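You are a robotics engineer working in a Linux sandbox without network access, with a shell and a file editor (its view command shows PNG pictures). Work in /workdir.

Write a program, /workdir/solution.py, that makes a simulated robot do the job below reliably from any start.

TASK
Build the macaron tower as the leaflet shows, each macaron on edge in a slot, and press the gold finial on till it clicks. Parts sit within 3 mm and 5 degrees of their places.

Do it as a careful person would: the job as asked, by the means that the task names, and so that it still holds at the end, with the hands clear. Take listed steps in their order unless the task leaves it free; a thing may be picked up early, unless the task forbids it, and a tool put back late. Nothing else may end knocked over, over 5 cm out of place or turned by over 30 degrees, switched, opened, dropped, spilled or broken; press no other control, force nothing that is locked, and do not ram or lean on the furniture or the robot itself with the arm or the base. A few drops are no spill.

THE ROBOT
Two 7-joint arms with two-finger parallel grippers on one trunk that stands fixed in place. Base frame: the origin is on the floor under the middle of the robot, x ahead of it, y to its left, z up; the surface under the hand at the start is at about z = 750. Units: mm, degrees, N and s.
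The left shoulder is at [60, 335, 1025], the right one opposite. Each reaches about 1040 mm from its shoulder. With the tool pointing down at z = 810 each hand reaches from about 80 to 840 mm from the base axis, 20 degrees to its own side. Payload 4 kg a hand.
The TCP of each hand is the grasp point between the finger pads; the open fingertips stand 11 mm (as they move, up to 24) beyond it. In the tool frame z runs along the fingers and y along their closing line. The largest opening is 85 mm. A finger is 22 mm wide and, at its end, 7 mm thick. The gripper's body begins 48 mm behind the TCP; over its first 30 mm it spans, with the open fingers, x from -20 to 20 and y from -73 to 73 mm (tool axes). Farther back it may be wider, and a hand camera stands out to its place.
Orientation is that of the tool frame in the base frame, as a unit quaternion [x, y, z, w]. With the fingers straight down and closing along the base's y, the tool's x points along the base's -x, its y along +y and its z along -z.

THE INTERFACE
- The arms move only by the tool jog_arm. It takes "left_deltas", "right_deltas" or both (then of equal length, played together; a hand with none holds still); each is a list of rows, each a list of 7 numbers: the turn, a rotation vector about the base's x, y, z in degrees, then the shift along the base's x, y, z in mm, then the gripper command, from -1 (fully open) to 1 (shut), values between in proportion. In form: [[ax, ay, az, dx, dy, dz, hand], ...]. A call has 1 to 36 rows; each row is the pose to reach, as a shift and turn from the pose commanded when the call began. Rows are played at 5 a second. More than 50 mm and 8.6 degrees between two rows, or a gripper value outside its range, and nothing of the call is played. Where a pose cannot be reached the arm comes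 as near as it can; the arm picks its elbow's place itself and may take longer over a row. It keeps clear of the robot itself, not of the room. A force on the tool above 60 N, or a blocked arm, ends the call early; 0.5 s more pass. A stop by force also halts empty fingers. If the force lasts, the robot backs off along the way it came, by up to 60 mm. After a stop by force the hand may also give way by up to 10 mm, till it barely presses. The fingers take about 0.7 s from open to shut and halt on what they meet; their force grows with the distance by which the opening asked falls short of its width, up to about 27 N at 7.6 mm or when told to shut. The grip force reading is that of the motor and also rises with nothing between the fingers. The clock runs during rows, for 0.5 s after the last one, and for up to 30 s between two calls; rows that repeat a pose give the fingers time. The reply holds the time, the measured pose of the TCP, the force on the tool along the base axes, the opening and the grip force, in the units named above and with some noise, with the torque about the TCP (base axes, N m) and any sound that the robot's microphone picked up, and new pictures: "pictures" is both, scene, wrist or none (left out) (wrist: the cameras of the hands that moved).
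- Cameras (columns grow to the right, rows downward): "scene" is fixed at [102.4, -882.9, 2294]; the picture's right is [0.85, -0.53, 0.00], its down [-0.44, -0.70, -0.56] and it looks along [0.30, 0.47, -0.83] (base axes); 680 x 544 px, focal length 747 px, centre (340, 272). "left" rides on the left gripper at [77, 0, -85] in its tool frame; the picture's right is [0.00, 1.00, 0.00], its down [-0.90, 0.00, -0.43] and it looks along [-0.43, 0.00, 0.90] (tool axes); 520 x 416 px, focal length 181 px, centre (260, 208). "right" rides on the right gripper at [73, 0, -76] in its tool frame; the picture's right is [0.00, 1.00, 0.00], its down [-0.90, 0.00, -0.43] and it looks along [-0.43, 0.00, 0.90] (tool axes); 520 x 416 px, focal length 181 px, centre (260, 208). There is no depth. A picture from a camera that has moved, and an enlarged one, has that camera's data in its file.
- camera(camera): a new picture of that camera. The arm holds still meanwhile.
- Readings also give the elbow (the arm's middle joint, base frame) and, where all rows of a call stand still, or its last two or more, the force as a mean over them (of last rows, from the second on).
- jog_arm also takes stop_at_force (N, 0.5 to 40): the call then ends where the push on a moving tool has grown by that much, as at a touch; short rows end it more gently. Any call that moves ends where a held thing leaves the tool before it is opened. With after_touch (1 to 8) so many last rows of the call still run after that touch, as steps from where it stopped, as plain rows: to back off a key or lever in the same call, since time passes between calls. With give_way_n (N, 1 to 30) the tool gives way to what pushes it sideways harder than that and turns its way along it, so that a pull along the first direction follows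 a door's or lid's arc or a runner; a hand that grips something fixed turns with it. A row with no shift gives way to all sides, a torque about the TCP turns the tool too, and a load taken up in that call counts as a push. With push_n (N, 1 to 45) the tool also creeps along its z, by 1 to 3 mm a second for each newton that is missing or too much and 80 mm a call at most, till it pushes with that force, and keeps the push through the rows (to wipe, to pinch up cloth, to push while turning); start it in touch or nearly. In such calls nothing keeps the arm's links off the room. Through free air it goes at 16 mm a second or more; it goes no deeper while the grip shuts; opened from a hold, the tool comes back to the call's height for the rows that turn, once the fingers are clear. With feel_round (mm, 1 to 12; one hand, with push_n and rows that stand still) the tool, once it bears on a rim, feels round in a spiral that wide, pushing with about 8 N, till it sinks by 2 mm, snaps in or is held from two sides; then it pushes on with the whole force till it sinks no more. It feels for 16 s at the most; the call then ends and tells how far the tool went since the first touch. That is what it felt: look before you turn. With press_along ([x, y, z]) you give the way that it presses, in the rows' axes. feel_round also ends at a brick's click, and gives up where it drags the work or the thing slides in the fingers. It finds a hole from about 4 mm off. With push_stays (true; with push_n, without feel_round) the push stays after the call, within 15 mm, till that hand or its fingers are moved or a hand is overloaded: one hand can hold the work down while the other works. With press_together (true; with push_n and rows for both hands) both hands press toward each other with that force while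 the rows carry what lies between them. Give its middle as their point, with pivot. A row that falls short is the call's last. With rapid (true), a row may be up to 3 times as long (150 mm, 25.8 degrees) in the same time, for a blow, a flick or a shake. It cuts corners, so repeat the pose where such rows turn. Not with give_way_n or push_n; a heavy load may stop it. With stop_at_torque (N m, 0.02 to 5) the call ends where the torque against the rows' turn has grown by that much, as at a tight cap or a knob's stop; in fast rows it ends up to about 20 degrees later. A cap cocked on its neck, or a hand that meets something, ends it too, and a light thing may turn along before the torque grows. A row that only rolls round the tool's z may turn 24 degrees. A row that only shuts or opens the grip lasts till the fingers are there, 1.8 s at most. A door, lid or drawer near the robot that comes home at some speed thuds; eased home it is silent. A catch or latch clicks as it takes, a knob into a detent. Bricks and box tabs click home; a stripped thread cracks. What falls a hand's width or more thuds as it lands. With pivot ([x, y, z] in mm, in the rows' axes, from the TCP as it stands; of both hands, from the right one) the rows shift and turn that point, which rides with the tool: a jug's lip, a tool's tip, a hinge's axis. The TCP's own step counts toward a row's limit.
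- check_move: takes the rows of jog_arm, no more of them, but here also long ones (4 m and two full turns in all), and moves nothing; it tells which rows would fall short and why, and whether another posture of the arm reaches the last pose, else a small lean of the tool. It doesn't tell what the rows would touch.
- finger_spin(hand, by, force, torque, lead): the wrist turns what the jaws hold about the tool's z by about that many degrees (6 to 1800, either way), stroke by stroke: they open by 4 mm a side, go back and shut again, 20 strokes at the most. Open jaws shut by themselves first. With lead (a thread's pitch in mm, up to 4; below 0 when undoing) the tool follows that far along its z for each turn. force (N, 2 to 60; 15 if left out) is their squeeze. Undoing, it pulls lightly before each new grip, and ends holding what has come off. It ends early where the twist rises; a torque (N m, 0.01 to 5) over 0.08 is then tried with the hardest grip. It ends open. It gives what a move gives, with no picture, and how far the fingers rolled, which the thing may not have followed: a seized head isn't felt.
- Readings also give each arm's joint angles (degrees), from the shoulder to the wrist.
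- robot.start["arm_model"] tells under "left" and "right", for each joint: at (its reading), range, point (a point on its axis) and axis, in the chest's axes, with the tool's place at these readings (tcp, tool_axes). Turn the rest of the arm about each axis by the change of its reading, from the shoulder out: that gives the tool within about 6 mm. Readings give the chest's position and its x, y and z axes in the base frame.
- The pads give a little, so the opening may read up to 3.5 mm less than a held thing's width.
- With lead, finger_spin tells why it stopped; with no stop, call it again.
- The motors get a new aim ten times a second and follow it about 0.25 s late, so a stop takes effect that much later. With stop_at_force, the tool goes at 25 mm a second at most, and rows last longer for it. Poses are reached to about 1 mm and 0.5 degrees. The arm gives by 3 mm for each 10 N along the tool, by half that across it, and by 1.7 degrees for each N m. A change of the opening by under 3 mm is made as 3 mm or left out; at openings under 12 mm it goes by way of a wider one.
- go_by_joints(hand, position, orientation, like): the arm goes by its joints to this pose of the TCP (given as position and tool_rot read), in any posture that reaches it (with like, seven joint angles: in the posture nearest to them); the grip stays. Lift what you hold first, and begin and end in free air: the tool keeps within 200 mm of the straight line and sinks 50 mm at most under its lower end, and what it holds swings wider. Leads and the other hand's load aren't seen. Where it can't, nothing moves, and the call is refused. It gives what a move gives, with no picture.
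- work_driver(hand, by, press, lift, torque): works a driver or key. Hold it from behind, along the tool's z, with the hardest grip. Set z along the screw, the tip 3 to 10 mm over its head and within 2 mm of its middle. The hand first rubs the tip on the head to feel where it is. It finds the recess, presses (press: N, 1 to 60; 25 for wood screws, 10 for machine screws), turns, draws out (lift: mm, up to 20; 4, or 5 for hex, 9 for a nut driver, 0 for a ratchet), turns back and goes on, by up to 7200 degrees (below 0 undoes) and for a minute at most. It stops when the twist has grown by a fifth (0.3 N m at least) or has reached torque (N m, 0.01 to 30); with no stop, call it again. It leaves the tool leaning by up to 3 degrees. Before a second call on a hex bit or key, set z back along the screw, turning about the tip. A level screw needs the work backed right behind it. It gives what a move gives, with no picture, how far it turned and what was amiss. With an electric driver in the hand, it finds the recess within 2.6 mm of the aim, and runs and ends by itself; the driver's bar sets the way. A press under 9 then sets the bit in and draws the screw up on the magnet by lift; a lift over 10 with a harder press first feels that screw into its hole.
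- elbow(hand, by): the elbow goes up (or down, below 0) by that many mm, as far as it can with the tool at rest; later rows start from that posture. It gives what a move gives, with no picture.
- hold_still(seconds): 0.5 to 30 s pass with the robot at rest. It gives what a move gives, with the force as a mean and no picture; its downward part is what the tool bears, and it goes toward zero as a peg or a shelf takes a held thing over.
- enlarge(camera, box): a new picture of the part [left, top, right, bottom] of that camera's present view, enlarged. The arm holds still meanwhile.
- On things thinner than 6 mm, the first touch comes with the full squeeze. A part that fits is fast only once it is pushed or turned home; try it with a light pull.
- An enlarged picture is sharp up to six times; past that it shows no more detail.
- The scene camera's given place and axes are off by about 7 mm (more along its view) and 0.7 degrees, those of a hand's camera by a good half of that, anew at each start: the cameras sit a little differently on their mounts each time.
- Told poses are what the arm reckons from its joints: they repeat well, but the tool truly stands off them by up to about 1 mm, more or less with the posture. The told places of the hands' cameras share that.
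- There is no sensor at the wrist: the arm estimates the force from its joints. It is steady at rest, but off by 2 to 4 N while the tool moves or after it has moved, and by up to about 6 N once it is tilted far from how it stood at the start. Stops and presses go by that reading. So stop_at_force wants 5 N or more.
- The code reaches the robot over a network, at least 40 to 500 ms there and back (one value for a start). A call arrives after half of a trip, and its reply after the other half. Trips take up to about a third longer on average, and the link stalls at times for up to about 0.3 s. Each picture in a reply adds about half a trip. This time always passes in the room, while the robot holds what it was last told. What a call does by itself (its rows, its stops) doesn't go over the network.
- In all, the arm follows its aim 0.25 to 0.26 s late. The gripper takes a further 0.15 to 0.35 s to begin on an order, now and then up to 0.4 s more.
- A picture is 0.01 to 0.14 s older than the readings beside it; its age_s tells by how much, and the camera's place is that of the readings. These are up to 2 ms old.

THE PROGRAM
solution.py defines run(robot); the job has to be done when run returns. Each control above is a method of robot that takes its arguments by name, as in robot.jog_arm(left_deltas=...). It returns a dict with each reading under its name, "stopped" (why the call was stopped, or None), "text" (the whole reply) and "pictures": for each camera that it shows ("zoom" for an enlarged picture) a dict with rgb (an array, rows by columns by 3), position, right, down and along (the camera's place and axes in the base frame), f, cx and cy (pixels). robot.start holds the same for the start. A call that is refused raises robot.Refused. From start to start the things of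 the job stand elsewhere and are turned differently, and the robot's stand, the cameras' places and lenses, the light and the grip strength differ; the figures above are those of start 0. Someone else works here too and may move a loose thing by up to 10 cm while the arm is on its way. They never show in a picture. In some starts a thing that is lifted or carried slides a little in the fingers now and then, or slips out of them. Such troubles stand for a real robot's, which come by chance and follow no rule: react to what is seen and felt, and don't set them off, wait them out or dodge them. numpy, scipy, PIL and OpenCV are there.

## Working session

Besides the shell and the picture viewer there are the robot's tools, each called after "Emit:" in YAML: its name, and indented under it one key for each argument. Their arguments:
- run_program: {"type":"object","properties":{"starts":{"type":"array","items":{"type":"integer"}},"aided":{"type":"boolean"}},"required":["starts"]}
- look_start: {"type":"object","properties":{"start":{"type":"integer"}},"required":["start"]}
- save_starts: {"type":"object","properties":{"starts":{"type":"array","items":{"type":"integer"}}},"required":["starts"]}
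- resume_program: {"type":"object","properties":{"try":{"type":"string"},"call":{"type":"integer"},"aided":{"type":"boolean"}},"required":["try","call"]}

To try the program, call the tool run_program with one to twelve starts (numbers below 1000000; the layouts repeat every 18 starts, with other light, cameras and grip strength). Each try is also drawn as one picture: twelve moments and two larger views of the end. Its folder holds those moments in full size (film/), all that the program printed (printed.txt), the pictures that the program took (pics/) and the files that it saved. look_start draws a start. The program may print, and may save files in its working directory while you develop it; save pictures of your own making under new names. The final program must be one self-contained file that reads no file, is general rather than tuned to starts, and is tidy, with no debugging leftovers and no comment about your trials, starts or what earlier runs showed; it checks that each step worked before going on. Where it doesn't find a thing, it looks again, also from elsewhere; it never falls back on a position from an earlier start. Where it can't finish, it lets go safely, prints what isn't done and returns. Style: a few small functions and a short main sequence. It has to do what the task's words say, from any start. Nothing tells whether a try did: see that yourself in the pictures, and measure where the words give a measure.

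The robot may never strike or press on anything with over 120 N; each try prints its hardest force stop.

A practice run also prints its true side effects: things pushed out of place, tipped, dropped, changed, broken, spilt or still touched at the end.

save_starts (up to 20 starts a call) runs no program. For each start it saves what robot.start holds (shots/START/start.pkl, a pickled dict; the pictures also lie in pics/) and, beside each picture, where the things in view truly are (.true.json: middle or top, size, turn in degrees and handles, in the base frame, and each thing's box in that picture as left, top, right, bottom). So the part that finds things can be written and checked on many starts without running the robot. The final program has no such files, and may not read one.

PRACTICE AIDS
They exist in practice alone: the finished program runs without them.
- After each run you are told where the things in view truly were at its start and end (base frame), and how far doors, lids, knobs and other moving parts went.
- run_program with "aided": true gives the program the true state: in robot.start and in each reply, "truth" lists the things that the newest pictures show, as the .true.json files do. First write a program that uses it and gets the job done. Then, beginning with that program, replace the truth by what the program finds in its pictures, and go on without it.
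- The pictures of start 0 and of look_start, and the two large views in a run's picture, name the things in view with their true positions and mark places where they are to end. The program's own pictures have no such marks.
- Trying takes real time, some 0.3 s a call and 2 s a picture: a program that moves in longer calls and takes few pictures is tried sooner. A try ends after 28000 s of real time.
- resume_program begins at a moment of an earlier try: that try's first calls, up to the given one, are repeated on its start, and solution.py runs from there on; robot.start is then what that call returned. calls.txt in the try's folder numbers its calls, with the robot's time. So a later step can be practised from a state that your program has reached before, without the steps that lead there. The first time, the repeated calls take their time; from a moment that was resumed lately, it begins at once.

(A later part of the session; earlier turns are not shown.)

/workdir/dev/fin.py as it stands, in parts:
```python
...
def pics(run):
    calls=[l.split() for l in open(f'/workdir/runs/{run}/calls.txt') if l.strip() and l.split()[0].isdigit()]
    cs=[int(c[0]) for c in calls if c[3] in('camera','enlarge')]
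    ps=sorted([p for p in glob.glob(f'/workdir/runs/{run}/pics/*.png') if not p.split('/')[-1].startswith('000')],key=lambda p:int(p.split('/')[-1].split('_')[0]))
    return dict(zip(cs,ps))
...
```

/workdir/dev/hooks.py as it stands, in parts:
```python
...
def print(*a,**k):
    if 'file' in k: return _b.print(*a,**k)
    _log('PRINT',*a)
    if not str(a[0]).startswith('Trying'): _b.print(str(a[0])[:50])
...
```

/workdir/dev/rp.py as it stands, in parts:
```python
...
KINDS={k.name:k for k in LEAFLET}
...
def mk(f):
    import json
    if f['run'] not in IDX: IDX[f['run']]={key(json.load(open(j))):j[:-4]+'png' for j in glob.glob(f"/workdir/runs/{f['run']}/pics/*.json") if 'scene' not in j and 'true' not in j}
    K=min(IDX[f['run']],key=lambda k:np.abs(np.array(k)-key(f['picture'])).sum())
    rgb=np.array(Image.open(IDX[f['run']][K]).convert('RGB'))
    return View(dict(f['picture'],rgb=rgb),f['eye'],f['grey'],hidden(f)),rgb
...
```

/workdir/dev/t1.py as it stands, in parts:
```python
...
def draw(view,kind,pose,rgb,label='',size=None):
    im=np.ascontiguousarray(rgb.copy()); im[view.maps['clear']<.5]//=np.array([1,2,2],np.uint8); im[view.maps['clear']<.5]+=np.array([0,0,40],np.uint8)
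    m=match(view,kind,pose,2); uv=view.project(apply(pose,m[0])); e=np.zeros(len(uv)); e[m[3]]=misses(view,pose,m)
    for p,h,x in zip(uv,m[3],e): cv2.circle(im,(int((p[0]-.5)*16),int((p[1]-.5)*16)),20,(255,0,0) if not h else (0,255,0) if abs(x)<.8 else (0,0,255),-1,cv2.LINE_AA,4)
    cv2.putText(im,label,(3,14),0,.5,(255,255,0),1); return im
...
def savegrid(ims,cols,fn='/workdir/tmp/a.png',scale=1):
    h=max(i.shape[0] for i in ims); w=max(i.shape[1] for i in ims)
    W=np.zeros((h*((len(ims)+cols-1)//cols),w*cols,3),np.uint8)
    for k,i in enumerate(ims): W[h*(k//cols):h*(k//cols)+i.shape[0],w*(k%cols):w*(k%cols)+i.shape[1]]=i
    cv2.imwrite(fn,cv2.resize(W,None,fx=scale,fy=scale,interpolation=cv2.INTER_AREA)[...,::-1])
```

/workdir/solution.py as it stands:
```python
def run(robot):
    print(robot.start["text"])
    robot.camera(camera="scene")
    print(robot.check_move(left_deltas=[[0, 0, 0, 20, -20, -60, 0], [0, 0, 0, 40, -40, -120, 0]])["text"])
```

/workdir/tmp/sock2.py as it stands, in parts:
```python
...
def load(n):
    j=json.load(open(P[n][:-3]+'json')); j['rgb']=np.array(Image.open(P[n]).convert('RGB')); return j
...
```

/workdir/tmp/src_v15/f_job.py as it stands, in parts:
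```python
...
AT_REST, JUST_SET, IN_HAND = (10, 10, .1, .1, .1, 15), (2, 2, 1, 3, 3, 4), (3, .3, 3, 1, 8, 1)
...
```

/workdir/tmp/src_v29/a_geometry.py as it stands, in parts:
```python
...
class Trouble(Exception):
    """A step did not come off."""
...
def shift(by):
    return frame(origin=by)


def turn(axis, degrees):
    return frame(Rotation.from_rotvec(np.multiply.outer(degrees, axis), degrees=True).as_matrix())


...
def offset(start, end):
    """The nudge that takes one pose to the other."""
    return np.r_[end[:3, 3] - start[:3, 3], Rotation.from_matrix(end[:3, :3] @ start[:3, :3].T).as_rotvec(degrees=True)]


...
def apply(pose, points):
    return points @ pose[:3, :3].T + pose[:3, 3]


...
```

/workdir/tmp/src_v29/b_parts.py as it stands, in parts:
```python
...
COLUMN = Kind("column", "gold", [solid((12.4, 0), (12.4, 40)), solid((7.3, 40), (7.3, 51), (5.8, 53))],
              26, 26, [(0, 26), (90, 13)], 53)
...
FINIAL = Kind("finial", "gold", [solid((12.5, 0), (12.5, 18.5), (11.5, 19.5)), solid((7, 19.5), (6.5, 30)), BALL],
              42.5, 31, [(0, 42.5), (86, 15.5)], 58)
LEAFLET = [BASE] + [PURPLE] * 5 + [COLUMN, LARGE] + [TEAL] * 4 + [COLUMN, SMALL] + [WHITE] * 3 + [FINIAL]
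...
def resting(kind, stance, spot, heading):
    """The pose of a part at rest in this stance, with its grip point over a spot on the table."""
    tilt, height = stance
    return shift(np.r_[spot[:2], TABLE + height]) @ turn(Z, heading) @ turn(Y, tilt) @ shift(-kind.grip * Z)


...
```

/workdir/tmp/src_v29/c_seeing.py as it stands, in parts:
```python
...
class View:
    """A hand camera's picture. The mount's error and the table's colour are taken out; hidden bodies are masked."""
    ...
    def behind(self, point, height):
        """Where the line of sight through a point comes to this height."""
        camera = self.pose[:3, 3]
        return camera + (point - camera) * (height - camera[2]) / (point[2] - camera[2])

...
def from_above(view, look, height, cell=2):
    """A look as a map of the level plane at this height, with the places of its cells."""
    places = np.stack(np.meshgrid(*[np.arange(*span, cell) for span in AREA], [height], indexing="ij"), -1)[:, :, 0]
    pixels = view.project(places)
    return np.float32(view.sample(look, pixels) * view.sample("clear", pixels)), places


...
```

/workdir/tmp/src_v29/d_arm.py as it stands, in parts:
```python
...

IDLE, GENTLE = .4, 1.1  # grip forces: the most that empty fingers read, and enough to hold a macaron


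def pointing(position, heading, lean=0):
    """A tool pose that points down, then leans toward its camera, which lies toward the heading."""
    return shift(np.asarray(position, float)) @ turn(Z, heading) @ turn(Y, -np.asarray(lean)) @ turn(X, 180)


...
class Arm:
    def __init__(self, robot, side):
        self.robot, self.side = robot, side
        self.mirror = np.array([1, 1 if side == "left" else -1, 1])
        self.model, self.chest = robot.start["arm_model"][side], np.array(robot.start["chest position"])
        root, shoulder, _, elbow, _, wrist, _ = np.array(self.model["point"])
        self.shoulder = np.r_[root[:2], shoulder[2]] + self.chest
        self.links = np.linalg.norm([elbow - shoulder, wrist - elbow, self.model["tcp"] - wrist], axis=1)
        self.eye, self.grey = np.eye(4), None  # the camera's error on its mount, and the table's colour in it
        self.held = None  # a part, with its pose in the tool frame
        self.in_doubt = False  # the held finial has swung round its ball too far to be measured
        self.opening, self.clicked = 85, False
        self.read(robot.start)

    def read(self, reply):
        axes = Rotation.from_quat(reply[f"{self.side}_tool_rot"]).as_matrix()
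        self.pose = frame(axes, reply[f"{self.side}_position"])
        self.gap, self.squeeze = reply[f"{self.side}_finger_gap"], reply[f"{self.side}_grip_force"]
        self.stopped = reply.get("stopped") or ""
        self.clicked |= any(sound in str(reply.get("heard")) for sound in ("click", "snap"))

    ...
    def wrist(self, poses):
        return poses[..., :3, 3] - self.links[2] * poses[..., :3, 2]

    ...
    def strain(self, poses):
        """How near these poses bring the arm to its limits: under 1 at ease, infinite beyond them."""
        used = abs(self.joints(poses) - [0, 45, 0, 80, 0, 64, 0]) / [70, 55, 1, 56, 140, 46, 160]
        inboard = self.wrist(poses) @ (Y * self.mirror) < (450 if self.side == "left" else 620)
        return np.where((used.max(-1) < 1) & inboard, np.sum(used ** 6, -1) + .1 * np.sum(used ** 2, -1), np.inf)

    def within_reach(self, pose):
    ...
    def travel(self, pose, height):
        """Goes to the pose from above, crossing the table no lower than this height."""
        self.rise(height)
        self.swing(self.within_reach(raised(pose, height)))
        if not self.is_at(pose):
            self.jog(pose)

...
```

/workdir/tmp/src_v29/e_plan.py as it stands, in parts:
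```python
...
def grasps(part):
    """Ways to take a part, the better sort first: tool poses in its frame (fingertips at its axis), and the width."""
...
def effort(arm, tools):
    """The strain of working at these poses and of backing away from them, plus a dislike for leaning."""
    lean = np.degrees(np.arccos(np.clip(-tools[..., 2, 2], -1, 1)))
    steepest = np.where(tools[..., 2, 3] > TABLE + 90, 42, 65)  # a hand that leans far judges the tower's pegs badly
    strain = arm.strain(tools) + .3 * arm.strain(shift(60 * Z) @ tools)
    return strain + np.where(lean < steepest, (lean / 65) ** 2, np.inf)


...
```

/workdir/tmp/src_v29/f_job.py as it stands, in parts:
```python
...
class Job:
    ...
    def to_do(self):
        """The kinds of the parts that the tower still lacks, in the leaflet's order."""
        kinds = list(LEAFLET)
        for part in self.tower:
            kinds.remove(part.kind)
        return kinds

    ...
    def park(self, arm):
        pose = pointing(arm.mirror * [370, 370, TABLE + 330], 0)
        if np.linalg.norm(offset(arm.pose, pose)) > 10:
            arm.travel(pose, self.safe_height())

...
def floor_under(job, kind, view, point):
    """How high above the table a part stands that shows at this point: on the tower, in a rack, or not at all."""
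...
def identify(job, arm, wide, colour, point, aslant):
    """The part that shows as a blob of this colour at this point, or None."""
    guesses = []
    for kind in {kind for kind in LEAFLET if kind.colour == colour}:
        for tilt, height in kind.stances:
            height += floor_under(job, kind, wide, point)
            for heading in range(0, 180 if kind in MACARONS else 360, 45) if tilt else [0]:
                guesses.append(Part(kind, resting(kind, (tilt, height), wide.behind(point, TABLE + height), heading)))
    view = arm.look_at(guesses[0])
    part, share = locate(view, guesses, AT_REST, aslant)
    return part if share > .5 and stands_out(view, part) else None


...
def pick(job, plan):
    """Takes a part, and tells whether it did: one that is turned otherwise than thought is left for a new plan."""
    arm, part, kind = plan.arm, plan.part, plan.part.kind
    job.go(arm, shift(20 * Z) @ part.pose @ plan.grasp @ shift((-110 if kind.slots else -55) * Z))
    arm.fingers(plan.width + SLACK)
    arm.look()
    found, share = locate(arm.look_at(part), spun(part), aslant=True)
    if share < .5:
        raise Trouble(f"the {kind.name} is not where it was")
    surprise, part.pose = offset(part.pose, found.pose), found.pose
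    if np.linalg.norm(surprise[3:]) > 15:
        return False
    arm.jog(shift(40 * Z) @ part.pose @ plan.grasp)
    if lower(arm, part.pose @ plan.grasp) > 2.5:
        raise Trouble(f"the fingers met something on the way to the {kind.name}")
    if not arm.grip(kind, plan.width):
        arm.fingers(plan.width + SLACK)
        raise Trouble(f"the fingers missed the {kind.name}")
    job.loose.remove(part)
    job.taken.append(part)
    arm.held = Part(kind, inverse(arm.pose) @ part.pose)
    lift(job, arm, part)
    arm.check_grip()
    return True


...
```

```bash
cd /workdir && cp tmp/final_v29.py solution.py; cat dev/drop.py; echo ------; cat dev/mock.py; echo ------; cat dev/mockall.sh; echo -----; sed -n '60,200p' dev/hooks.py; grep -l "meet the other" runs/*/log.txt | head
```

```text
# ======== induced drops (practice only) ========
_D={'rng':None,'n':0,'skew':set()}
_swing=Arm.swing
def _swing2(self,pose,splits=2):
    if _D['rng'] is None: _D['rng']=np.random.default_rng(int(abs(self.robot.start['left_position'][0]*10)))
    if self.held and splits==2 and self.held.kind not in MACARONS and _D['n']<3 and _D['rng'].random()<.45:
        _D['n']+=1
        f=_D['rng'].choice([0,.3,.5,.7,.85,1.]); q=self.joints(self.pose)*(1-f)+self.joints(pose)*f
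        if f: _swing(self,self.pose_at(q),1)
        _log('DROP',self.held.kind.name,f,self.pose[:3,3]); held,o=self.held,self.opening; self.held=None
        self.fingers(self.gap+5); self.fingers(o); self.held=held
        self.stay(1)
    _swing(self,pose,splits)
Arm.swing=_swing2
_lower3=lower
def lower(arm,tool,*a):
    if arm.held and arm.held.kind is SMALL and a and SMALL not in _D['skew']:
        _D['skew'].add(SMALL); c=(tool@arm.held.pose)[:3,3]; tool=shift(c)@turn(Z,5)@shift(-c)@tool; _log('DROP skew')
    return _lower3(arm,tool,*a)
------
"""flow test: python3 dev/mock.py starts... ; uses solution.py (with hooks)"""
import sys,os,glob,json,pickle
import numpy as np
os.makedirs('/workdir/tmp/mock',exist_ok=True); os.chdir('/workdir/tmp/mock')
G={}; exec(compile(open('/workdir/solution.py').read(),'solution.py','exec'),G); globals().update({k:v for k,v in G.items() if not k.startswith('__') and k!='print'})
def layout(s):
    T={}
    for fn in glob.glob(f'/workdir/shots/{s}/**/*.true.json',recursive=True):
        J=json.load(open(fn)); J=J if isinstance(J,list) else J['things']
        for t in J: T[t['name'],tuple(t.get('centre',t.get('middle')))]=t
    return list(T.values())
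KN={'tower base':BASE,'large tier':LARGE,'small tier':SMALL,'tower column':COLUMN,'tower finial':FINIAL,'purple macaron':PURPLE,'teal macaron':TEAL,'white macaron':WHITE}
class Rb:
    class Refused(Exception): pass
    def __init__(s,n):
        s.start=pickle.load(open(f'/workdir/shots/{n}/start.pkl','rb')); s.r={k:v for k,v in s.start.items() if k not in('pictures','arm_model')}; s.r['stopped']=None; s.r['truth']=layout(n)
        s.cam={}
        for side in('left','right'):
            p=s.start['pictures'][side]; s.cam[side]=inverse(s.pose(side))@frame(np.c_[p['right'],p['down'],p['along']],p['position'])
    def pose(s,side): return frame(Rotation.from_quat(s.r[side+'_tool_rot']).as_matrix(),s.r[side+'_position'])
    def put(s,side,T): s.r[side+'_position']=list(T[:3,3]); s.r[side+'_tool_rot']=list(Rotation.from_matrix(T[:3,:3]).as_quat())
    def go_by_joints(s,hand,position,orientation,like): s.put(hand,frame(Rotation.from_quat(orientation).as_matrix(),position)); return dict(s.r)
    def jog_arm(s,left_deltas=None,right_deltas=None,**k):
        side='left' if left_deltas else 'right'; rows=np.array(left_deltas or right_deltas); assert len(rows)<=36 and abs(rows[:,6]).max()<=1
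        d=np.diff(np.r_[np.zeros((1,7)),rows],axis=0); assert np.linalg.norm(d[:,:3],axis=1).max()<8.6 and np.linalg.norm(d[:,3:6],axis=1).max()<50
        row=rows[-1]; T=nudged(s.pose(side),np.r_[row[3:6],row[:3]]); o=(1-row[6])*42.5
        if o==0 and k.get('stop_at_force')==8: T[2,3]+=9
        s.put(side,T)
        w={6:15,17:26,22:31,25.3:26,39.3:40,49:58,44:53}.get(round(o,1)); s.r[side+'_finger_gap']=w or o; s.r[side+'_grip_force']=6 if w else 0
        return dict(s.r,**({'heard':'snap'} if k.get('push_n') else {}))
    def pic(s,side):
        T=s.pose(side)@s.cam[side]; return dict(s.start['pictures'][side],position=T[:3,3],right=T[:3,0],down=T[:3,1],along=T[:3,2])
    def camera(s,camera): return dict(s.r,pictures={camera:s.pic(camera)})
    def enlarge(s,camera,box): assert 0<=box[0]<box[2]<=520 and 0<=box[1]<box[3]<=416,box; return dict(s.r,pictures={'zoom':s.pic(camera)})
    def hold_still(s,seconds): return dict(s.r)
for n in map(int,sys.argv[1:]):
    if os.path.exists('log.txt'): os.remove('log.txt')
    parts=[];racks=[]
    for t in layout(n):
        k=KN.get(t['name']); c=np.array(t['centre'],float)
        if k is BASE: base=Part(BASE,min(resting(BASE,BASE.stances[0],c,t['yaw']-90)@look_alikes(BASE),key=lambda p:p[0,0]))
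        elif k in MACARONS: parts.append(Part(k,resting(k,(90,30),c,t['yaw']+90))); racks.append(apply(shift(c*[1,1,0]+760*Z)@turn(Z,t['yaw']),box((-38,38),(-32,32),(0,0))))
        elif k: parts.append(Part(k,resting(k,k.stances[0],c,t['yaw']-90)))
    if n==13: parts=[p for p in parts if p.kind is not FINIAL]+[Part(FINIAL,resting(FINIAL,FINIAL.stances[1],np.array([886,-363]),-88))]
    for k in (WHITE,FINIAL):
        while sum(p.kind is k for p in parts)<LEAFLET.count(k):
            spot=Relief([base]+parts,racks,[]).free_spot(60); parts.append(Part(k,resting(k,k.stances[1],spot,n*50.)))
    def cal(job,arm): arm.grey=np.ones(3,np.float32); return base
    def stock(job,arm,a): job.loose=parts; job.racks=racks
    G['calibrate']=cal; G['take_stock']=stock; G['_fit']=lambda v,k,p,s,a=None:(p,.9)
    G['run'](Rb(n)); L=open('log.txt').read()
    print(n,'calls',G['_S']['n'],'picks',L.count('CHOOSE'),'troubles',L.count('TROUBLE'),L[L.find('Traceback'):][-600:] if 'Traceback' in L else ''); G['_S']['n']=0; G['_S']['fits']=[]
------
#!/bin/bash
cd /workdir
for k in 0 1; do (mkdir -p tmp/m$k; sed "s#/workdir/tmp/mock#/workdir/tmp/m$k#g" dev/mock.py > tmp/m$k/mock.py; python3 tmp/m$k/mock.py $(seq $k 2 17) | grep -v "is built") & done; wait
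-----
    f=globals()[name]
    def g(*a,**k):
        t=_time.process_time(); r=f(*a,**k); _log(name.upper(),show(r,*a),f'cpu {_time.process_time()-t:.1f}'); return r
    globals()[name]=g
def _tool(T): return f"lean {np.degrees(np.arccos(min(1,-T[2,2]))):.0f} camz {T[2,0]:.2f} head {np.degrees(np.arctan2(T[1,0],T[0,0])):.0f}"
_wrap('choose',lambda p,job,kind,seats:f"{kind.name} {p.arm.side} cost {p.cost:.2f} seat {p.seat} at {p.part.grip_point()} {_tool(p.part.pose@p.grasp)} width {p.width} depth {finger_tip(p.width)-(inverse(p.grasp)@np.r_[0,0,kind.grip,1])[2]:.1f}")
_wrap('plan_delivery',lambda i,arm,goals,relief:None if i is None else _tool(goals[i]@inverse(arm.held.pose)))
_wrap('plan_carry',lambda r,arm,pose,relief,c:f"{arm.held.kind.name[:6]} from {arm.pose[2,3]:.0f} "+f"{arm.pose[:2,3]} in {(r[0]-arm.pose)[:2,3]} "+(f"low {r[1][2,3]:.0f} {r[2][2,3]:.0f} stops {len(r)-1} turn {np.linalg.norm(offset(r[1],r[2])[3:]):.0f}" if len(r)>1 else 'HIGH')+f' safe {c:.0f}')
_wrap('calibrate',lambda b,job,arm:f"{offset(np.eye(4),arm.eye)} {_cmp(BASE,b.pose)}")
_wrap('survey',lambda r,job:f"missing {[k.name for k in set(LEAFLET) if job.missing(k)]}")
_wrap('lower',lambda r,arm,tool,*a:f"short {r:.1f} off {offset(tool,arm.pose)}")
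_solve=solve
def solve(errors,guess,spreads,tol):
    r=_solve(errors,guess,spreads,tol)
    if len(guess)==9 and tol==1: e=abs(errors(r)); _log('CALFIT',np.mean(e<1.5).round(2),np.mean(e<.5).round(2),len(e))
    return r
_init=Trouble.__init__
def _tinit(self,*a): _log('TROUBLE',*a); _init(self,*a)
Trouble.__init__=_tinit
_run=run
def run(robot):
    r=_Robot(robot)
    try: _run(r)
    except Exception: _log(_tb.format_exc()); _b.print('CRASH',_tb.format_exc()[-120:])
    finally: _pickle.dump(_S['fits'],open('fits.pkl','wb'))
import builtins as _b
def print(*a,**k):
    if 'file' in k: return _b.print(*a,**k)
    _log('PRINT',*a)
    if not str(a[0]).startswith('Trying'): _b.print(str(a[0])[:50])
_ms=Arm.mean_squeeze
def _ms2(self):
    r=_ms(self); _log('MEAN',round(r,2),_sys._getframe(1).f_code.co_name); return r
Arm.mean_squeeze=_ms2
```

```bash
cd /workdir && cat > tmp/meet.py <<'E'
import json
def run(robot):
    job = Job(robot); rng = np.random.default_rng(1); out = []
    for arm in job.arms:
        other = next(a for a in job.arms if a is not arm)
        job.park(arm); job.park(other)
        rest = other.pose[:2, 3]; n = 0
        while n < 70:
            p = np.array([rng.uniform(330, 750), -arm.mirror[1] * rng.uniform(100, 520), 900])
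            pose = shift(p) @ turn(Z, rng.uniform(0, 360)) @ turn(Y, rng.uniform(0, 55)) @ pointing([0, 0, 0], rng.uniform(0, 360))
            dw, dt = np.linalg.norm(arm.wrist(pose)[:2] - rest), np.linalg.norm(p[:2] - rest)
            if not np.isfinite(arm.strain(pose)) or min(dw, dt) > 290 or arm.wrist(pose)[1] > 440: continue
            n += 1
            arm.travel(pointing(arm.mirror * [560, -40, 1050], 0), 1000)
            arm.travel(pose, 1050)
            out.append([arm.side, dw, dt, float(np.linalg.norm(offset(arm.pose, pose))), pose.tolist(), arm.wrist(pose).tolist()])
        arm.travel(pointing(arm.mirror * [560, -40, 1050], 0), 1000)
    json.dump(out, open('meet.json', 'w'))
E
cat src/[a-z]_*.py tmp/meet.py > solution.py
```

```text
(no output)
```

Emit:
run_program:
  starts: [16]
  aided: true

```text
start 16: the program crashed; ended at 150 s after 35 calls; force stops 0; side effects: none; picture: runs/060_start16/film.png
truly, at the start (base frame, mm): tower base middle [634.0, 98.0, 773.0], turned -179.0 degrees; tower column middle [549.0, 517.0, 776.0], turned -121.0 degrees; large tier middle [796.0, 486.0, 768.0], turned 113.0 degrees; tower column middle [554.0, -343.0, 776.0], turned -42.0 degrees; small tier middle [787.0, -286.0, 768.0], turned -176.0 degrees; purple macaron middle [504.0, 390.0, 780.0], turned 2.0 degrees; purple macaron middle [577.0, -154.0, 780.0], turned -12.0 degrees; purple macaron middle [583.0, 277.0, 780.0], turned 2.0 degrees; purple macaron middle [661.0, -113.0, 780.0], turned -12.0 degrees; purple macaron middle [509.0, 274.0, 780.0], turned 2.0 degrees; teal macaron middle [649.0, -169.0, 780.0], turned -12.0 degrees; teal macaron middle [507.0, 332.0, 780.0], turned 2.0 degrees; teal macaron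 middle [578.0, 393.0, 780.0], turned 2.0 degrees; teal macaron middle [565.0, -211.0, 780.0], turned -12.0 degrees; white macaron middle [588.0, -98.0, 780.0], turned -12.0 degrees; white macaron middle [581.0, 335.0, 780.0], turned 2.0 degrees
truly, at the end (base frame, mm): tower base middle [634.0, 98.0, 773.0], turned -179.0 degrees; tower column middle [549.0, 517.0, 776.0], turned -121.0 degrees; large tier middle [796.0, 486.0, 768.0], turned 113.0 degrees; tower column middle [554.0, -343.0, 776.0], turned -42.0 degrees; small tier middle [787.0, -286.0, 768.0], turned -176.0 degrees; purple macaron middle [504.0, 390.0, 780.0], turned 2.0 degrees; purple macaron middle [577.0, -154.0, 780.0], turned -12.0 degrees; purple macaron middle [583.0, 277.0, 780.0], turned 2.0 degrees; purple macaron middle [661.0, -113.0, 780.0], turned -12.0 degrees; purple macaron middle [509.0, 274.0, 780.0], turned 2.0 degrees; teal macaron middle [649.0, -169.0, 780.0], turned -12.0 degrees; teal macaron middle [507.0, 332.0, 780.0], turned 2.0 degrees; teal macaron middle [578.0, 393.0, 780.0], turned 2.0 degrees; teal macaron middle [565.0, -211.0, 780.0], turned -12.0 degrees; white macaron middle [588.0, -98.0, 780.0], turned -12.0 degrees; white macaron middle [581.0, 335.0, 780.0], turned 2.0 degrees
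Traceback (most recent call last):
  File "solution.py", line 1223, in run
    arm.travel(pose, 1050)
    ~~~~~~~~~~^^^^^^^^^^^^
  File "solution.py", line 514, in travel
    self.jog(pose)
    ~~~~~~~~^^^^^^
  File "solution.py", line 475, in jog
    return self.play([share * way for share in [*np.arange(1, count + 1) / count, 1]], **options)
           ~~~~~~~~~^^^^^^^^^^^^^^^^^^^^^^^^^^^^^^^^^^^^^^^^^^^^^^^^^^^^^^^^^^^^^^^^^^^^^^^^^^^^^
  File "solution.py", line 479, in play
    return self.order(self.robot.jog_arm, **{f"{self.side}_deltas": rows.tolist()}, **options)
           ~~~~~~~~~~^^^^^^^^^^^^^^^^^^^^^^^^^^^^^^^^^^^^^^^^^^^^^^^^^^^^^^^^^^^^^^^^^^^^^^^^^
  File "solution.py", line 489, in order
    raise Trouble(self.stopped)
<run_path>.Trouble: stopped in row 5 (left hand): the arm was blocked (hand on the other arm); the commanded pose is now the measured one
```

```bash
cd /workdir && cp tmp/final_v29.py solution.py; python3 - <<'E'
import json,glob,numpy as np
O=json.load(open(sorted(glob.glob('/workdir/runs/*/meet.json'))[-1]))
for side in('left','right'):
    A=sorted([o for o in O if o[0]==side],key=lambda o:o[1])
    print(side,'blocked:',[(int(o[1]),int(o[2]),int(o[3])) for o in A if o[3]>4])
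    print(side,'ok:',[(int(o[1]),int(o[2])) for o in A if o[3]<=4])
E
```

```text
Traceback (most recent call last):
  File "<stdin>", line 2, in <module>
IndexError: list index out of range
```

```bash
cd /workdir && cat > tmp/meet.py <<'E'
import json
def run(robot):
    job = Job(robot); rng = np.random.default_rng(1); out = []
    for arm in job.arms:
        other = next(a for a in job.arms if a is not arm)
        job.park(arm); job.park(other)
        rest = other.pose[:2, 3]
        for heading in (-100, 0, 100):
            arm.travel(pointing(arm.mirror * [600, 0, 1000], heading + 0 * arm.mirror[1]), 1000)
            n = tries = 0
            while n < 60 and tries < 200000:
                tries += 1
                p = np.array([rng.uniform(330, 750), -arm.mirror[1] * rng.uniform(100, 520), rng.choice([800, 950, 1060])])
                pose = shift(p) @ turn(Z, rng.uniform(0, 360)) @ turn(Y, rng.uniform(0, 55)) @ pointing([0, 0, 0], rng.uniform(0, 360))
                dw, dt = np.linalg.norm(arm.wrist(pose)[:2] - rest), np.linalg.norm(p[:2] - rest)
                way = offset(arm.pose, pose)
                if min(dw, dt) > 300 or np.linalg.norm(way[3:]) > 75 or not np.isfinite(arm.strain(pose)): continue
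                n += 1
                text = robot.check_move(**{f"{arm.side}_deltas": [[*way[3:], *way[:3], 0]]})["text"]
                out.append([arm.side, dw, dt, text, pose.tolist(), arm.wrist(pose).tolist()])
    json.dump(out, open('meet.json', 'w'))
E
cat src/[a-z]_*.py tmp/meet.py > solution.py
```

```text
(no output)
```

Emit:
run_program:
  starts: [16]
  aided: true

```text
start 16: the program ran to its end; ended at 97 s after 369 calls; force stops 0; side effects: none; picture: runs/061_start16/film.png
truly, at the start (base frame, mm): tower base middle [634.0, 98.0, 773.0], turned -179.0 degrees; tower column middle [549.0, 517.0, 776.0], turned -121.0 degrees; large tier middle [796.0, 486.0, 768.0], turned 113.0 degrees; tower column middle [554.0, -343.0, 776.0], turned -42.0 degrees; small tier middle [787.0, -286.0, 768.0], turned -176.0 degrees; purple macaron middle [504.0, 390.0, 780.0], turned 2.0 degrees; purple macaron middle [577.0, -154.0, 780.0], turned -12.0 degrees; purple macaron middle [583.0, 277.0, 780.0], turned 2.0 degrees; purple macaron middle [661.0, -113.0, 780.0], turned -12.0 degrees; purple macaron middle [509.0, 274.0, 780.0], turned 2.0 degrees; teal macaron middle [649.0, -169.0, 780.0], turned -12.0 degrees; teal macaron middle [507.0, 332.0, 780.0], turned 2.0 degrees; teal macaron middle [578.0, 393.0, 780.0], turned 2.0 degrees; teal macaron middle [565.0, -211.0, 780.0], turned -12.0 degrees; white macaron middle [588.0, -98.0, 780.0], turned -12.0 degrees; white macaron middle [581.0, 335.0, 780.0], turned 2.0 degrees
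truly, at the end (base frame, mm): tower base middle [634.0, 98.0, 773.0], turned -179.0 degrees; tower column middle [549.0, 517.0, 776.0], turned -121.0 degrees; large tier middle [796.0, 486.0, 768.0], turned 113.0 degrees; tower column middle [554.0, -343.0, 776.0], turned -42.0 degrees; small tier middle [787.0, -286.0, 768.0], turned -176.0 degrees; purple macaron middle [504.0, 390.0, 780.0], turned 2.0 degrees; purple macaron middle [577.0, -154.0, 780.0], turned -12.0 degrees; purple macaron middle [583.0, 277.0, 780.0], turned 2.0 degrees; purple macaron middle [661.0, -113.0, 780.0], turned -12.0 degrees; purple macaron middle [509.0, 274.0, 780.0], turned 2.0 degrees; teal macaron middle [649.0, -169.0, 780.0], turned -12.0 degrees; teal macaron middle [507.0, 332.0, 780.0], turned 2.0 degrees; teal macaron middle [578.0, 393.0, 780.0], turned 2.0 degrees; teal macaron middle [565.0, -211.0, 780.0], turned -12.0 degrees; white macaron middle [588.0, -98.0, 780.0], turned -12.0 degrees; white macaron middle [581.0, 335.0, 780.0], turned 2.0 degrees
```

```bash
cd /workdir && cp tmp/final_v29.py solution.py; python3 - <<'E'
import json,glob,numpy as np
O=json.load(open(sorted(glob.glob('/workdir/runs/*/meet.json'))[-1]))
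for side in('left','right'):
    A=[o for o in O if o[0]==side]; m=np.array(['other arm' in o[3] for o in A]); d=np.array([[o[1],o[2]] for o in A])
    print(side,len(A),'meet',m.sum(),'other short',sum('short' in o[3] and 'other arm' not in o[3] for o in A))
    print(' meet (wrist,tcp,z):',sorted([(int(o[1]),int(o[2]),int(o[4][2][3])) for o,k in zip(A,m) if k],key=lambda t:-min(t[:2]))[:14])
    for lo in range(100,300,25): k=(d.min(1)>=lo)&(d.min(1)<lo+25); print('  ',lo,m[k].sum(),'/',k.sum(),end='')
    print()
E
```

```text
left 180 meet 14 other short 4
 meet (wrist,tcp,z): [(136, 163, 950), (117, 110, 950), (139, 98, 1060), (104, 97, 800), (96, 174, 1060), (162, 95, 1060), (93, 270, 950), (90, 132, 950), (94, 75, 950), (119, 72, 1060), (126, 71, 950), (65, 217, 800), (120, 62, 950), (155, 51, 950)]
   100 1 / 13   125 1 / 11   150 0 / 11   175 0 / 19   200 0 / 29   225 0 / 22   250 0 / 33   275 0 / 12
right 180 meet 15 other short 6
 meet (wrist,tcp,z): [(111, 148, 1060), (103, 125, 800), (108, 102, 950), (102, 177, 800), (91, 153, 950), (86, 119, 950), (84, 272, 950), (83, 146, 800), (83, 167, 800), (78, 241, 800), (75, 187, 800), (66, 81, 800), (66, 152, 800), (152, 40, 950)]
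   100 4 / 12   125 0 / 15   150 0 / 12   175 0 / 19   200 0 / 20   225 0 / 23   250 0 / 23   275 0 / 19
```

```bash
cd /workdir && python3 - <<'E'
def sub(f,a,b):
    s=open(f).read(); assert s.count(a)==1,(f,a,s.count(a)); open(f,'w').write(s.replace(a,b))
import glob
F={f.split('/')[1][0]:f for f in glob.glob('src/[a-z]_*.py')}; print(F)
sub(F['d'],'''IDLE, GENTLE = .4, 1.1  # grip forces: the most that empty fingers read, and enough to hold a macaron
''','''IDLE, GENTLE = .4, 1.1  # grip forces: the most that empty fingers read, and enough to hold a macaron
PARKED = 370, 370, TABLE + 330  # where the left hand waits; the right one opposite
''')
sub(F['d'],'''        inboard = self.wrist(poses) @ (Y * self.mirror) < (450 if self.side == "left" else 620)
        return np.where((used.max(-1) < 1) & inboard, np.sum(used ** 6, -1) + .1 * np.sum(used ** 2, -1), np.inf)
''','''        wrist, tcp = self.wrist(poses) * self.mirror, poses[..., :3, 3] * self.mirror
        inboard = wrist[..., 1] < (450 if self.side == "left" else 620)
        to_other_hand = np.linalg.norm((np.stack([wrist, tcp]) * [1, -1, 1] - PARKED)[..., :2], axis=-1).min(0)
        allowed = (used.max(-1) < 1) & inboard & (to_other_hand > 190)
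        return np.where(allowed, np.sum(used ** 6, -1) + .1 * np.sum(used ** 2, -1), np.inf)
''')
sub(F['d'],'''        self.opening, self.clicked = 85, False
''','''        self.balked = []  # grasp poses that the hand could not get to
        self.opening, self.clicked = 85, False
''')
E
grep -n "def plan_move" -A6 src/*.py | head; grep -n "370, 370" src/*.py; sed -n 1,40p dev/t1.py | cut -c1-200; sed -n 1,14p dev/gold.py | cut -c1-220
```

```text
{'e': 'src/e_plan.py', 'a': 'src/a_geometry.py', 'd': 'src/d_arm.py', 'b': 'src/b_parts.py', 'f': 'src/f_job.py', 'c': 'src/c_seeing.py'}
src/e_plan.py:85:def plan_move(arm, part, goals, relief):
src/e_plan.py-86-    """The best grasp with which this arm can take the part and put it into one of the goal poses."""
src/e_plan.py-87-    least = -2 if part.kind in MACARONS else 5.5
src/e_plan.py-88-    for rank, (ways, width) in enumerate(grasps(part)):
src/e_plan.py-89-        costs = effort(arm, part.pose @ ways) + 6 * rank + 2 * seen_end_on(part.kind, ways, 31)
src/e_plan.py-90-        ways, costs = ways[np.isfinite(costs)], costs[np.isfinite(costs)]
src/e_plan.py-91-        depths = np.minimum(depth_left(relief, part.pose @ ways, width), DEEPEST)
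src/d_arm.py:4:PARKED = 370, 370, TABLE + 330  # where the left hand waits; the right one opposite
src/f_job.py:52:        pose = pointing(arm.mirror * [370, 370, TABLE + 330], 0)
import sys,pickle,glob
import numpy as np, cv2
for f in sorted(glob.glob('/workdir/src/[a-c]_*.py')): exec(compile(open(f).read(),f,'exec'))
np.set_printoptions(suppress=True,precision=2,linewidth=200)
def draw(view,kind,pose,rgb,label='',size=None):
    im=np.ascontiguousarray(rgb.copy()); im[view.maps['clear']<.5]//=np.array([1,2,2],np.uint8); im[view.maps['clear']<.5]+=np.array([0,0,40],np.uint8)
    m=match(view,kind,pose,2); uv=view.project(apply(pose,m[0])); e=np.zeros(len(uv)); e[m[3]]=misses(view,pose,m)
    for p,h,x in zip(uv,m[3],e): cv2.circle(im,(int((p[0]-.5)*16),int((p[1]-.5)*16)),20,(255,0,0) if not h else (0,255,0) if abs(x)<.8 else (0,0,255),-1,cv2.LINE_AA,4)
    cv2.putText(im,label,(3,14),0,.5,(255,255,0),1); return im
import os
if os.path.exists("/workdir/tmp/a.png"): os.remove("/workdir/tmp/a.png")
def savegrid(ims,cols,fn='/workdir/tmp/a.png',scale=1):
    h=max(i.shape[0] for i in ims); w=max(i.shape[1] for i in ims)
    W=np.zeros((h*((len(ims)+cols-1)//cols),w*cols,3),np.uint8)
    for k,i in enumerate(ims): W[h*(k//cols):h*(k//cols)+i.shape[0],w*(k%cols):w*(k%cols)+i.shape[1]]=i
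    cv2.imwrite(fn,cv2.resize(W,None,fx=scale,fy=scale,interpolation=cv2.INTER_AREA)[...,::-1])
import sys; A=sys.argv[1:]; sys.argv=sys.argv[:1]
exec(open('/workdir/dev/rp.py').read())
import os
if not os.path.exists('/workdir/tmp/gold.pkl'):
    D=[]
    for d in sorted(glob.glob('/workdir/runs/03[0-9]*')):
        run=d.split('/')[-1]; F=load(run); first=None; L=open(d+'/log.txt').read()
        for f in F:
            if f['who']=='see':
                first=None
                if f['kind'] in('column','finial') and tuple(f['spreads'])==JUST_SET and f['share']>.3: D.append(dict(f,who='check_seat',rgb=mk(f)[1],ref=f['guess']))
            if f['who']=='check_seat' and f['kind'] in('column','finial') and f['share']>.35: D.append(dict(f,rgb=mk(f)[1],ref=f['guess']))
            if f['who']=='check_grip' and f['kind'] in('column','finial') and f['share']>.3:
                if first is None: first=inverse(f['tool'])@f['guess']
```

```bash
cd /workdir && python3 - <<'E'
def sub(f,a,b):
    s=open(f).read(); assert s.count(a)==1,(f,a,s.count(a)); open(f,'w').write(s.replace(a,b))
e,f='src/e_plan.py','src/f_job.py'
sub(e,'''def plan_move(arm, part, goals, relief):
''','''def close_to(pose, poses):
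    """Which of the poses lie within 20 mm and about 30 degrees of this one."""
    apart = inverse(pose) @ poses
    return (np.linalg.norm(apart[:, :3, 3], axis=1) < 20) & (np.trace(apart[:, :3, :3], axis1=1, axis2=2) > 2.7)


def plan_move(arm, part, goals, relief):
''')
sub(e,'''    for rank, (ways, width) in enumerate(grasps(part)):
        costs = effort(arm, part.pose @ ways) + 6''','''    for rank, (ways, width) in enumerate(grasps(part)):
        for tool in arm.balked:
            ways = ways[~close_to(tool, part.pose @ ways)]
        costs = effort(arm, part.pose @ ways) + 6''')
sub(f,'arm.mirror * [370, 370, TABLE + 330]','arm.mirror * PARKED')
sub(f,'''        raise Trouble(f"the fingers met something on the way to the {kind.name}")
''','''        arm.balked.append(part.pose @ plan.grasp)
        raise Trouble(f"the fingers did not get to the {kind.name}")
''')
sub(f,'''    for kind in {kind for kind in LEAFLET if kind.colour == colour}:
        for tilt, height in kind.stances:
            height += floor_under(job, kind, wide, point)
            for heading in range(0, 180 if kind in MACARONS else 360, 45) if tilt else [0]:
''','''    for kind in {kind for kind in job.to_do() if kind.colour == colour}:
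        upside_down = [(180, kind.length - kind.grip)] if colour == "gold" else []
        for tilt, height in kind.stances + upside_down:
            height += floor_under(job, kind, wide, point)
            for heading in range(0, 180 if kind in MACARONS else 360, 45) if tilt % 180 else [0]:
''')
E
cat dev/rp.py | cut -c1-260
```

```text
exec(open('/workdir/dev/t1.py').read())
from PIL import Image
KINDS={k.name:k for k in LEAFLET}
def load(run): 
    F=pickle.load(open(f'/workdir/runs/{run}/fits.pkl','rb'))
    for f in F: f['run']=run
    return F
def hidden(f):
    h=[apply(f['tool'],box(*s)) for s in hand_boxes(f['gap'],f['gap'])[:6]]+[apply(f['tool'],box((-40,24),(-45,45),(-75,-45)))]
    if f['held'] and f['masked']: h+=[apply(f['tool']@f['held'][1],b) for b in KINDS[f['held'][0]].solids]
    return h
IDX={}
def key(c): return tuple(np.r_[c['position'],c['cx'],c['cy'],c['f']])
def mk(f):
    import json
    if f['run'] not in IDX: IDX[f['run']]={key(json.load(open(j))):j[:-4]+'png' for j in glob.glob(f"/workdir/runs/{f['run']}/pics/*.json") if 'scene' not in j and 'true' not in j}
    K=min(IDX[f['run']],key=lambda k:np.abs(np.array(k)-key(f['picture'])).sum())
    rgb=np.array(Image.open(IDX[f['run']][K]).convert('RGB'))
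    return View(dict(f['picture'],rgb=rgb),f['eye'],f['grey'],hidden(f)),rgb
def show(fs,cols=3,scale=1,refit=False,maps=None):
    ims=[]
    for f in fs:
        v,rgb=mk(f); k=KINDS[f['kind']]; T,s=fit(v,k,f['guess'],f['spreads'],f['axes']) if refit else (f['pose'],f['share'])
        ims.append(draw(v,k,T,rgb,f"{f['run'][4:]} #{f['n']} {f['who']} {s:.2f}"))
        if maps: ims.append(np.dstack([np.uint8(np.clip(v.maps[k.colour],0,1)*255)]*3))
    savegrid(ims,cols,scale=scale)
if __name__=='__main__' and len(sys.argv)>2:
    F=load(sys.argv[1]); show([f for f in F if f['who']!='wide' and str(f['n']) in sys.argv[2].split(',')],int(sys.argv[3]) if len(sys.argv)>3 else 3,maps=len(sys.argv)>4)
```

```bash
cd /workdir && cat > tmp/upend.py <<'E'
import sys; sys.argv=sys.argv[:1]
exec(open('/workdir/dev/rp.py').read())
from multiprocessing import Pool
def one(run):
    out=[]; rng=np.random.default_rng(0)
    for f in load(run):
        if f['who']!='see' or f['kind'] not in('column','finial') or tuple(f['spreads'])!=AT_REST or f['share']<.5 or not f['true']: continue
        t=f['true']; c=np.array(t['centre'],float)
        if np.linalg.norm(apply(f['pose'],27*Z)-c)>6 or c[2]>782: continue
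        cam=np.array(f['picture']['position']); 
        if cam[2]<1100 and abs(f['tool'][2,2]+1)+abs(f['tool'][0,0]-1)>.002: continue
        v,rgb=mk(f); point=v.behind(c,778)+np.r_[rng.normal(0,2,2),0]; S={}
        for kind in (COLUMN,FINIAL):
            for tilt,h in kind.stances+[(180,kind.length-kind.grip)]:
                if tilt%180 and t['tilt']<30: continue
                S[kind.name,tilt]=max(fit(v,kind,resting(kind,(tilt,h),v.behind(point,TABLE+h),hd),AT_REST)[1] for hd in(range(0,360,45) if tilt%180 else [0]))
        key=(f['kind'],0 if t['tilt']<30 else KINDS[f['kind']].stances[1][0])
        up=max((k for k in S if k[1]==180),key=S.get)
        out.append((run,f['n'],key,cam[2]>1100,np.degrees(np.arctan2(np.linalg.norm((cam-c)[:2]),cam[2]-c[2])),S[key],up[0],S[up]))
    return out
runs=[p.split('/')[-2] for p in sorted(glob.glob('/workdir/runs/*/fits.pkl')) if 34<=int(p.split('/')[-2][:3])<=51]
with Pool(4) as P: O=sum(P.map(one,runs),[])
print(len(O),'views; far',sum(o[3] for o in O))
for k in sorted({o[2] for o in O}):
    for far in(True,False):
        a=np.array([[o[5],o[7]] for o in O if o[2]==k and o[3]==far])
        if len(a): print(k,'far' if far else 'near',len(a),'right',np.percentile(a[:,0],[0,10,50]),'upended',np.percentile(a[:,1],[50,90,100]),'margin min',(a[:,0]-a[:,1]).min().round(2))
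for o in sorted(O,key=lambda o:o[5]-o[7])[:10]: print(o[0],o[1],o[2],o[3],round(o[4]),round(o[5],2),o[6],round(o[7],2))
E
nproc; time python3 tmp/upend.py
```

```text
2
254 views; far 239
('column', 0) far 219 right [0.68 0.92 1.  ] upended [0.68 0.82 0.88] margin min -0.01
('column', 0) near 7 right [0.71 0.71 0.73] upended [0.64 0.8  1.  ] margin min -0.25
('column', 90) far 19 right [0.62 0.64 1.  ] upended [0.33 0.5  0.53] margin min 0.26
('column', 90) near 7 right [0.72 0.87 0.98] upended [0.32 0.38 0.39] margin min 0.39
('finial', 86) far 1 right [0.12 0.12 0.12] upended [0.26 0.26 0.26] margin min -0.14
('finial', 86) near 1 right [0.28 0.28 0.28] upended [0.57 0.57 0.57] margin min -0.29
035_start61 744 ('finial', 86) False 14 0.28 finial 0.57
044_start6023 610 ('column', 0) False 3 0.75 column 1.0
035_start61 740 ('finial', 86) True 27 0.12 finial 0.26
038_start78 98 ('column', 0) True 10 0.86 column 0.87
041_start78 98 ('column', 0) True 10 0.86 column 0.87
040_start78 98 ('column', 0) True 10 0.86 column 0.87
039_start96 98 ('column', 0) True 10 0.8 column 0.8
037_start75 97 ('column', 0) True 12 0.9 column 0.87
039_start93 97 ('column', 0) True 13 0.9 column 0.87
035_start60 98 ('column', 0) True 10 0.8 column 0.76
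real	0m24.963s
user	0m28.415s
sys	0m1.116s
```

```bash
cd /workdir && python3 - <<'E'
def sub(f,a,b):
    s=open(f).read(); assert s.count(a)==1,(f,a,s.count(a)); open(f,'w').write(s.replace(a,b))
sub('src/f_job.py','''        upside_down = [(180, kind.length - kind.grip)] if colour == "gold" else []
        for tilt, height in kind.stances + upside_down:
''','''        for tilt, height in kind.stances:
''')
sub('src/b_parts.py','[(0, 42.5), (86, 15.5)], 58)','[(0, 42.5), (86, 15.5), (180, 15.5)], 58)')
sub('tmp/upend.py',"kind.stances+[(180,kind.length-kind.grip)]","kind.stances")
E
python3 tmp/upend.py; grep -n -E "finial" runs/035_start61/log.txt | tail -8 | cut -c1-200; cat > tmp/up741.py <<'E'
import sys; sys.argv=sys.argv[:1]
exec(open('/workdir/dev/fin.py').read())
P=pics('058_start741')
def load(n):
    j=json.load(open(P[n][:-3]+'json')); j['rgb']=np.array(Image.open(P[n]).convert('RGB')); return j
ims=[]
for n,g in (828,827),(832,831),(857,856):
    grey=np.median(load(g)['rgb'][20:200,200:400].reshape(-1,3),0).astype(np.float32)
    pic=load(n); v=View(pic,np.eye(4),grey,[])
    chart,places=from_above(v,'gold',778); point=(places*chart[...,None]).sum((0,1))/chart.sum()
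    S={}
    for kind in (COLUMN,FINIAL):
        for tilt,h in kind.stances:
            S[kind.name,tilt]=max((fit(v,kind,resting(kind,(tilt,h),v.behind(point,TABLE+h),hd),AT_REST) for hd in(range(0,360,45) if tilt%180 else [0])),key=lambda r:r[1])
    print(n,point,{k:round(r[1],2) for k,r in S.items()}); ims.append(draw(v,FINIAL,S['finial',180][0],pic['rgb'],str(n)))
savegrid(ims,3,scale=.7)
E
python3 tmp/up741.py
```

```text
254 views; far 239
('column', 0) far 219 right [0.68 0.92 1.  ] upended [0.26 0.37 0.6 ] margin min 0.37
('column', 0) near 7 right [0.71 0.71 0.73] upended [0.46 0.49 0.5 ] margin min 0.22
('column', 90) far 19 right [0.62 0.64 1.  ] upended [0.2  0.25 0.28] margin min 0.39
('column', 90) near 7 right [0.72 0.87 0.98] upended [0.22 0.3  0.37] margin min 0.47
('finial', 86) far 1 right [0.12 0.12 0.12] upended [0.26 0.26 0.26] margin min -0.14
('finial', 86) near 1 right [0.28 0.28 0.28] upended [0.57 0.57 0.57] margin min -0.29
035_start61 744 ('finial', 86) False 14 0.28 finial 0.57
035_start61 740 ('finial', 86) True 27 0.12 finial 0.26
034_start41 391 ('column', 0) False 10 0.71 finial 0.49
039_start97 380 ('column', 0) False 10 0.73 finial 0.5
034_start51 422 ('column', 0) False 10 0.72 finial 0.46
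044_start6023 610 ('column', 0) False 3 0.75 finial 0.46
038_start84 611 ('column', 0) False 10 0.73 finial 0.43
034_start48 417 ('column', 0) False 10 0.73 finial 0.4
037_start75 643 ('column', 0) False 10 0.76 finial 0.42
037_start66 131 ('column', 0) True 47 0.68 finial 0.31
663:976s #744 CHOOSE finial right cost 5.62 seat 0 at [ 582.1 -486.4  765.5] lean 26 camz -0.44 head -4 width 31 depth 10.0 cpu 0.1
673:988s #755 SEE 0.97 77 finial [ 567.7 -485.6  764.6] tilt 86.0 az -3 | err [-1.3  1.4 -0.4] tyaw 89.0 ttilt 86
690:1020s #767 CHOOSE finial right cost 0.23 seat 0 at [448.4  -4.9 792.5] lean 5 camz 0.09 head 90 width 31 depth 10.0 cpu 0.2
695:1036s #773 SEE 0.84 62 finial [447.4  -4.1 779. ] tilt 0.0 az 89
702:1046s #780 FIT check_grip 0.83 59 d [-0.6 -0.3  0.7  0.1 -0.1  0. ] finial [446.7  -5.  822.5] tilt 0.3 az 32
708:1054s #787 FIT check_grip 0.74 57 d [-0.5 -0.4 -0.4  0.6 -0.3  0.1] finial [ 562.3  -77.2 1009.7] tilt 0.6 az -42 | err [ 0.3  0.8 -0.3] tyaw -1.0 ttilt 0
711:1057s #791 FIT check_grip 0.69 58 d [-0.1 -0.3  0.3  0.3 -0.2  0.1] finial [613.5 -47.8 969.4] tilt 0.7 az -62 | err [0.5 0.2 0.4] tyaw -1.0 ttilt 1
718:1067s #798 SEAT 1.00 60 finial [613.3 -47.6 940.6] tilt 0.2 az -97 | err [ 0.3  1.4 -1.4] tyaw -1.0 ttilt 0
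828 [ 704.92 -435.11  778.  ] {('column', 0): np.float64(0.44), ('column', 90): np.float64(0.48), ('finial', 0): np.float64(0.33), ('finial', 86): np.float64(0.61), ('finial', 180): np.float64(1.0)}
832 [ 701.18 -435.88  778.  ] {('column', 0): np.float64(0.47), ('column', 90): np.float64(0.23), ('finial', 0): np.float64(0.59), ('finial', 86): np.float64(0.43), ('finial', 180): np.float64(1.0)}
857 [ 700.79 -435.88  778.  ] {('column', 0): np.float64(0.53), ('column', 90): np.float64(0.21), ('finial', 0): np.float64(0.61), ('finial', 86): np.float64(0.43), ('finial', 180): np.float64(0.98)}
```

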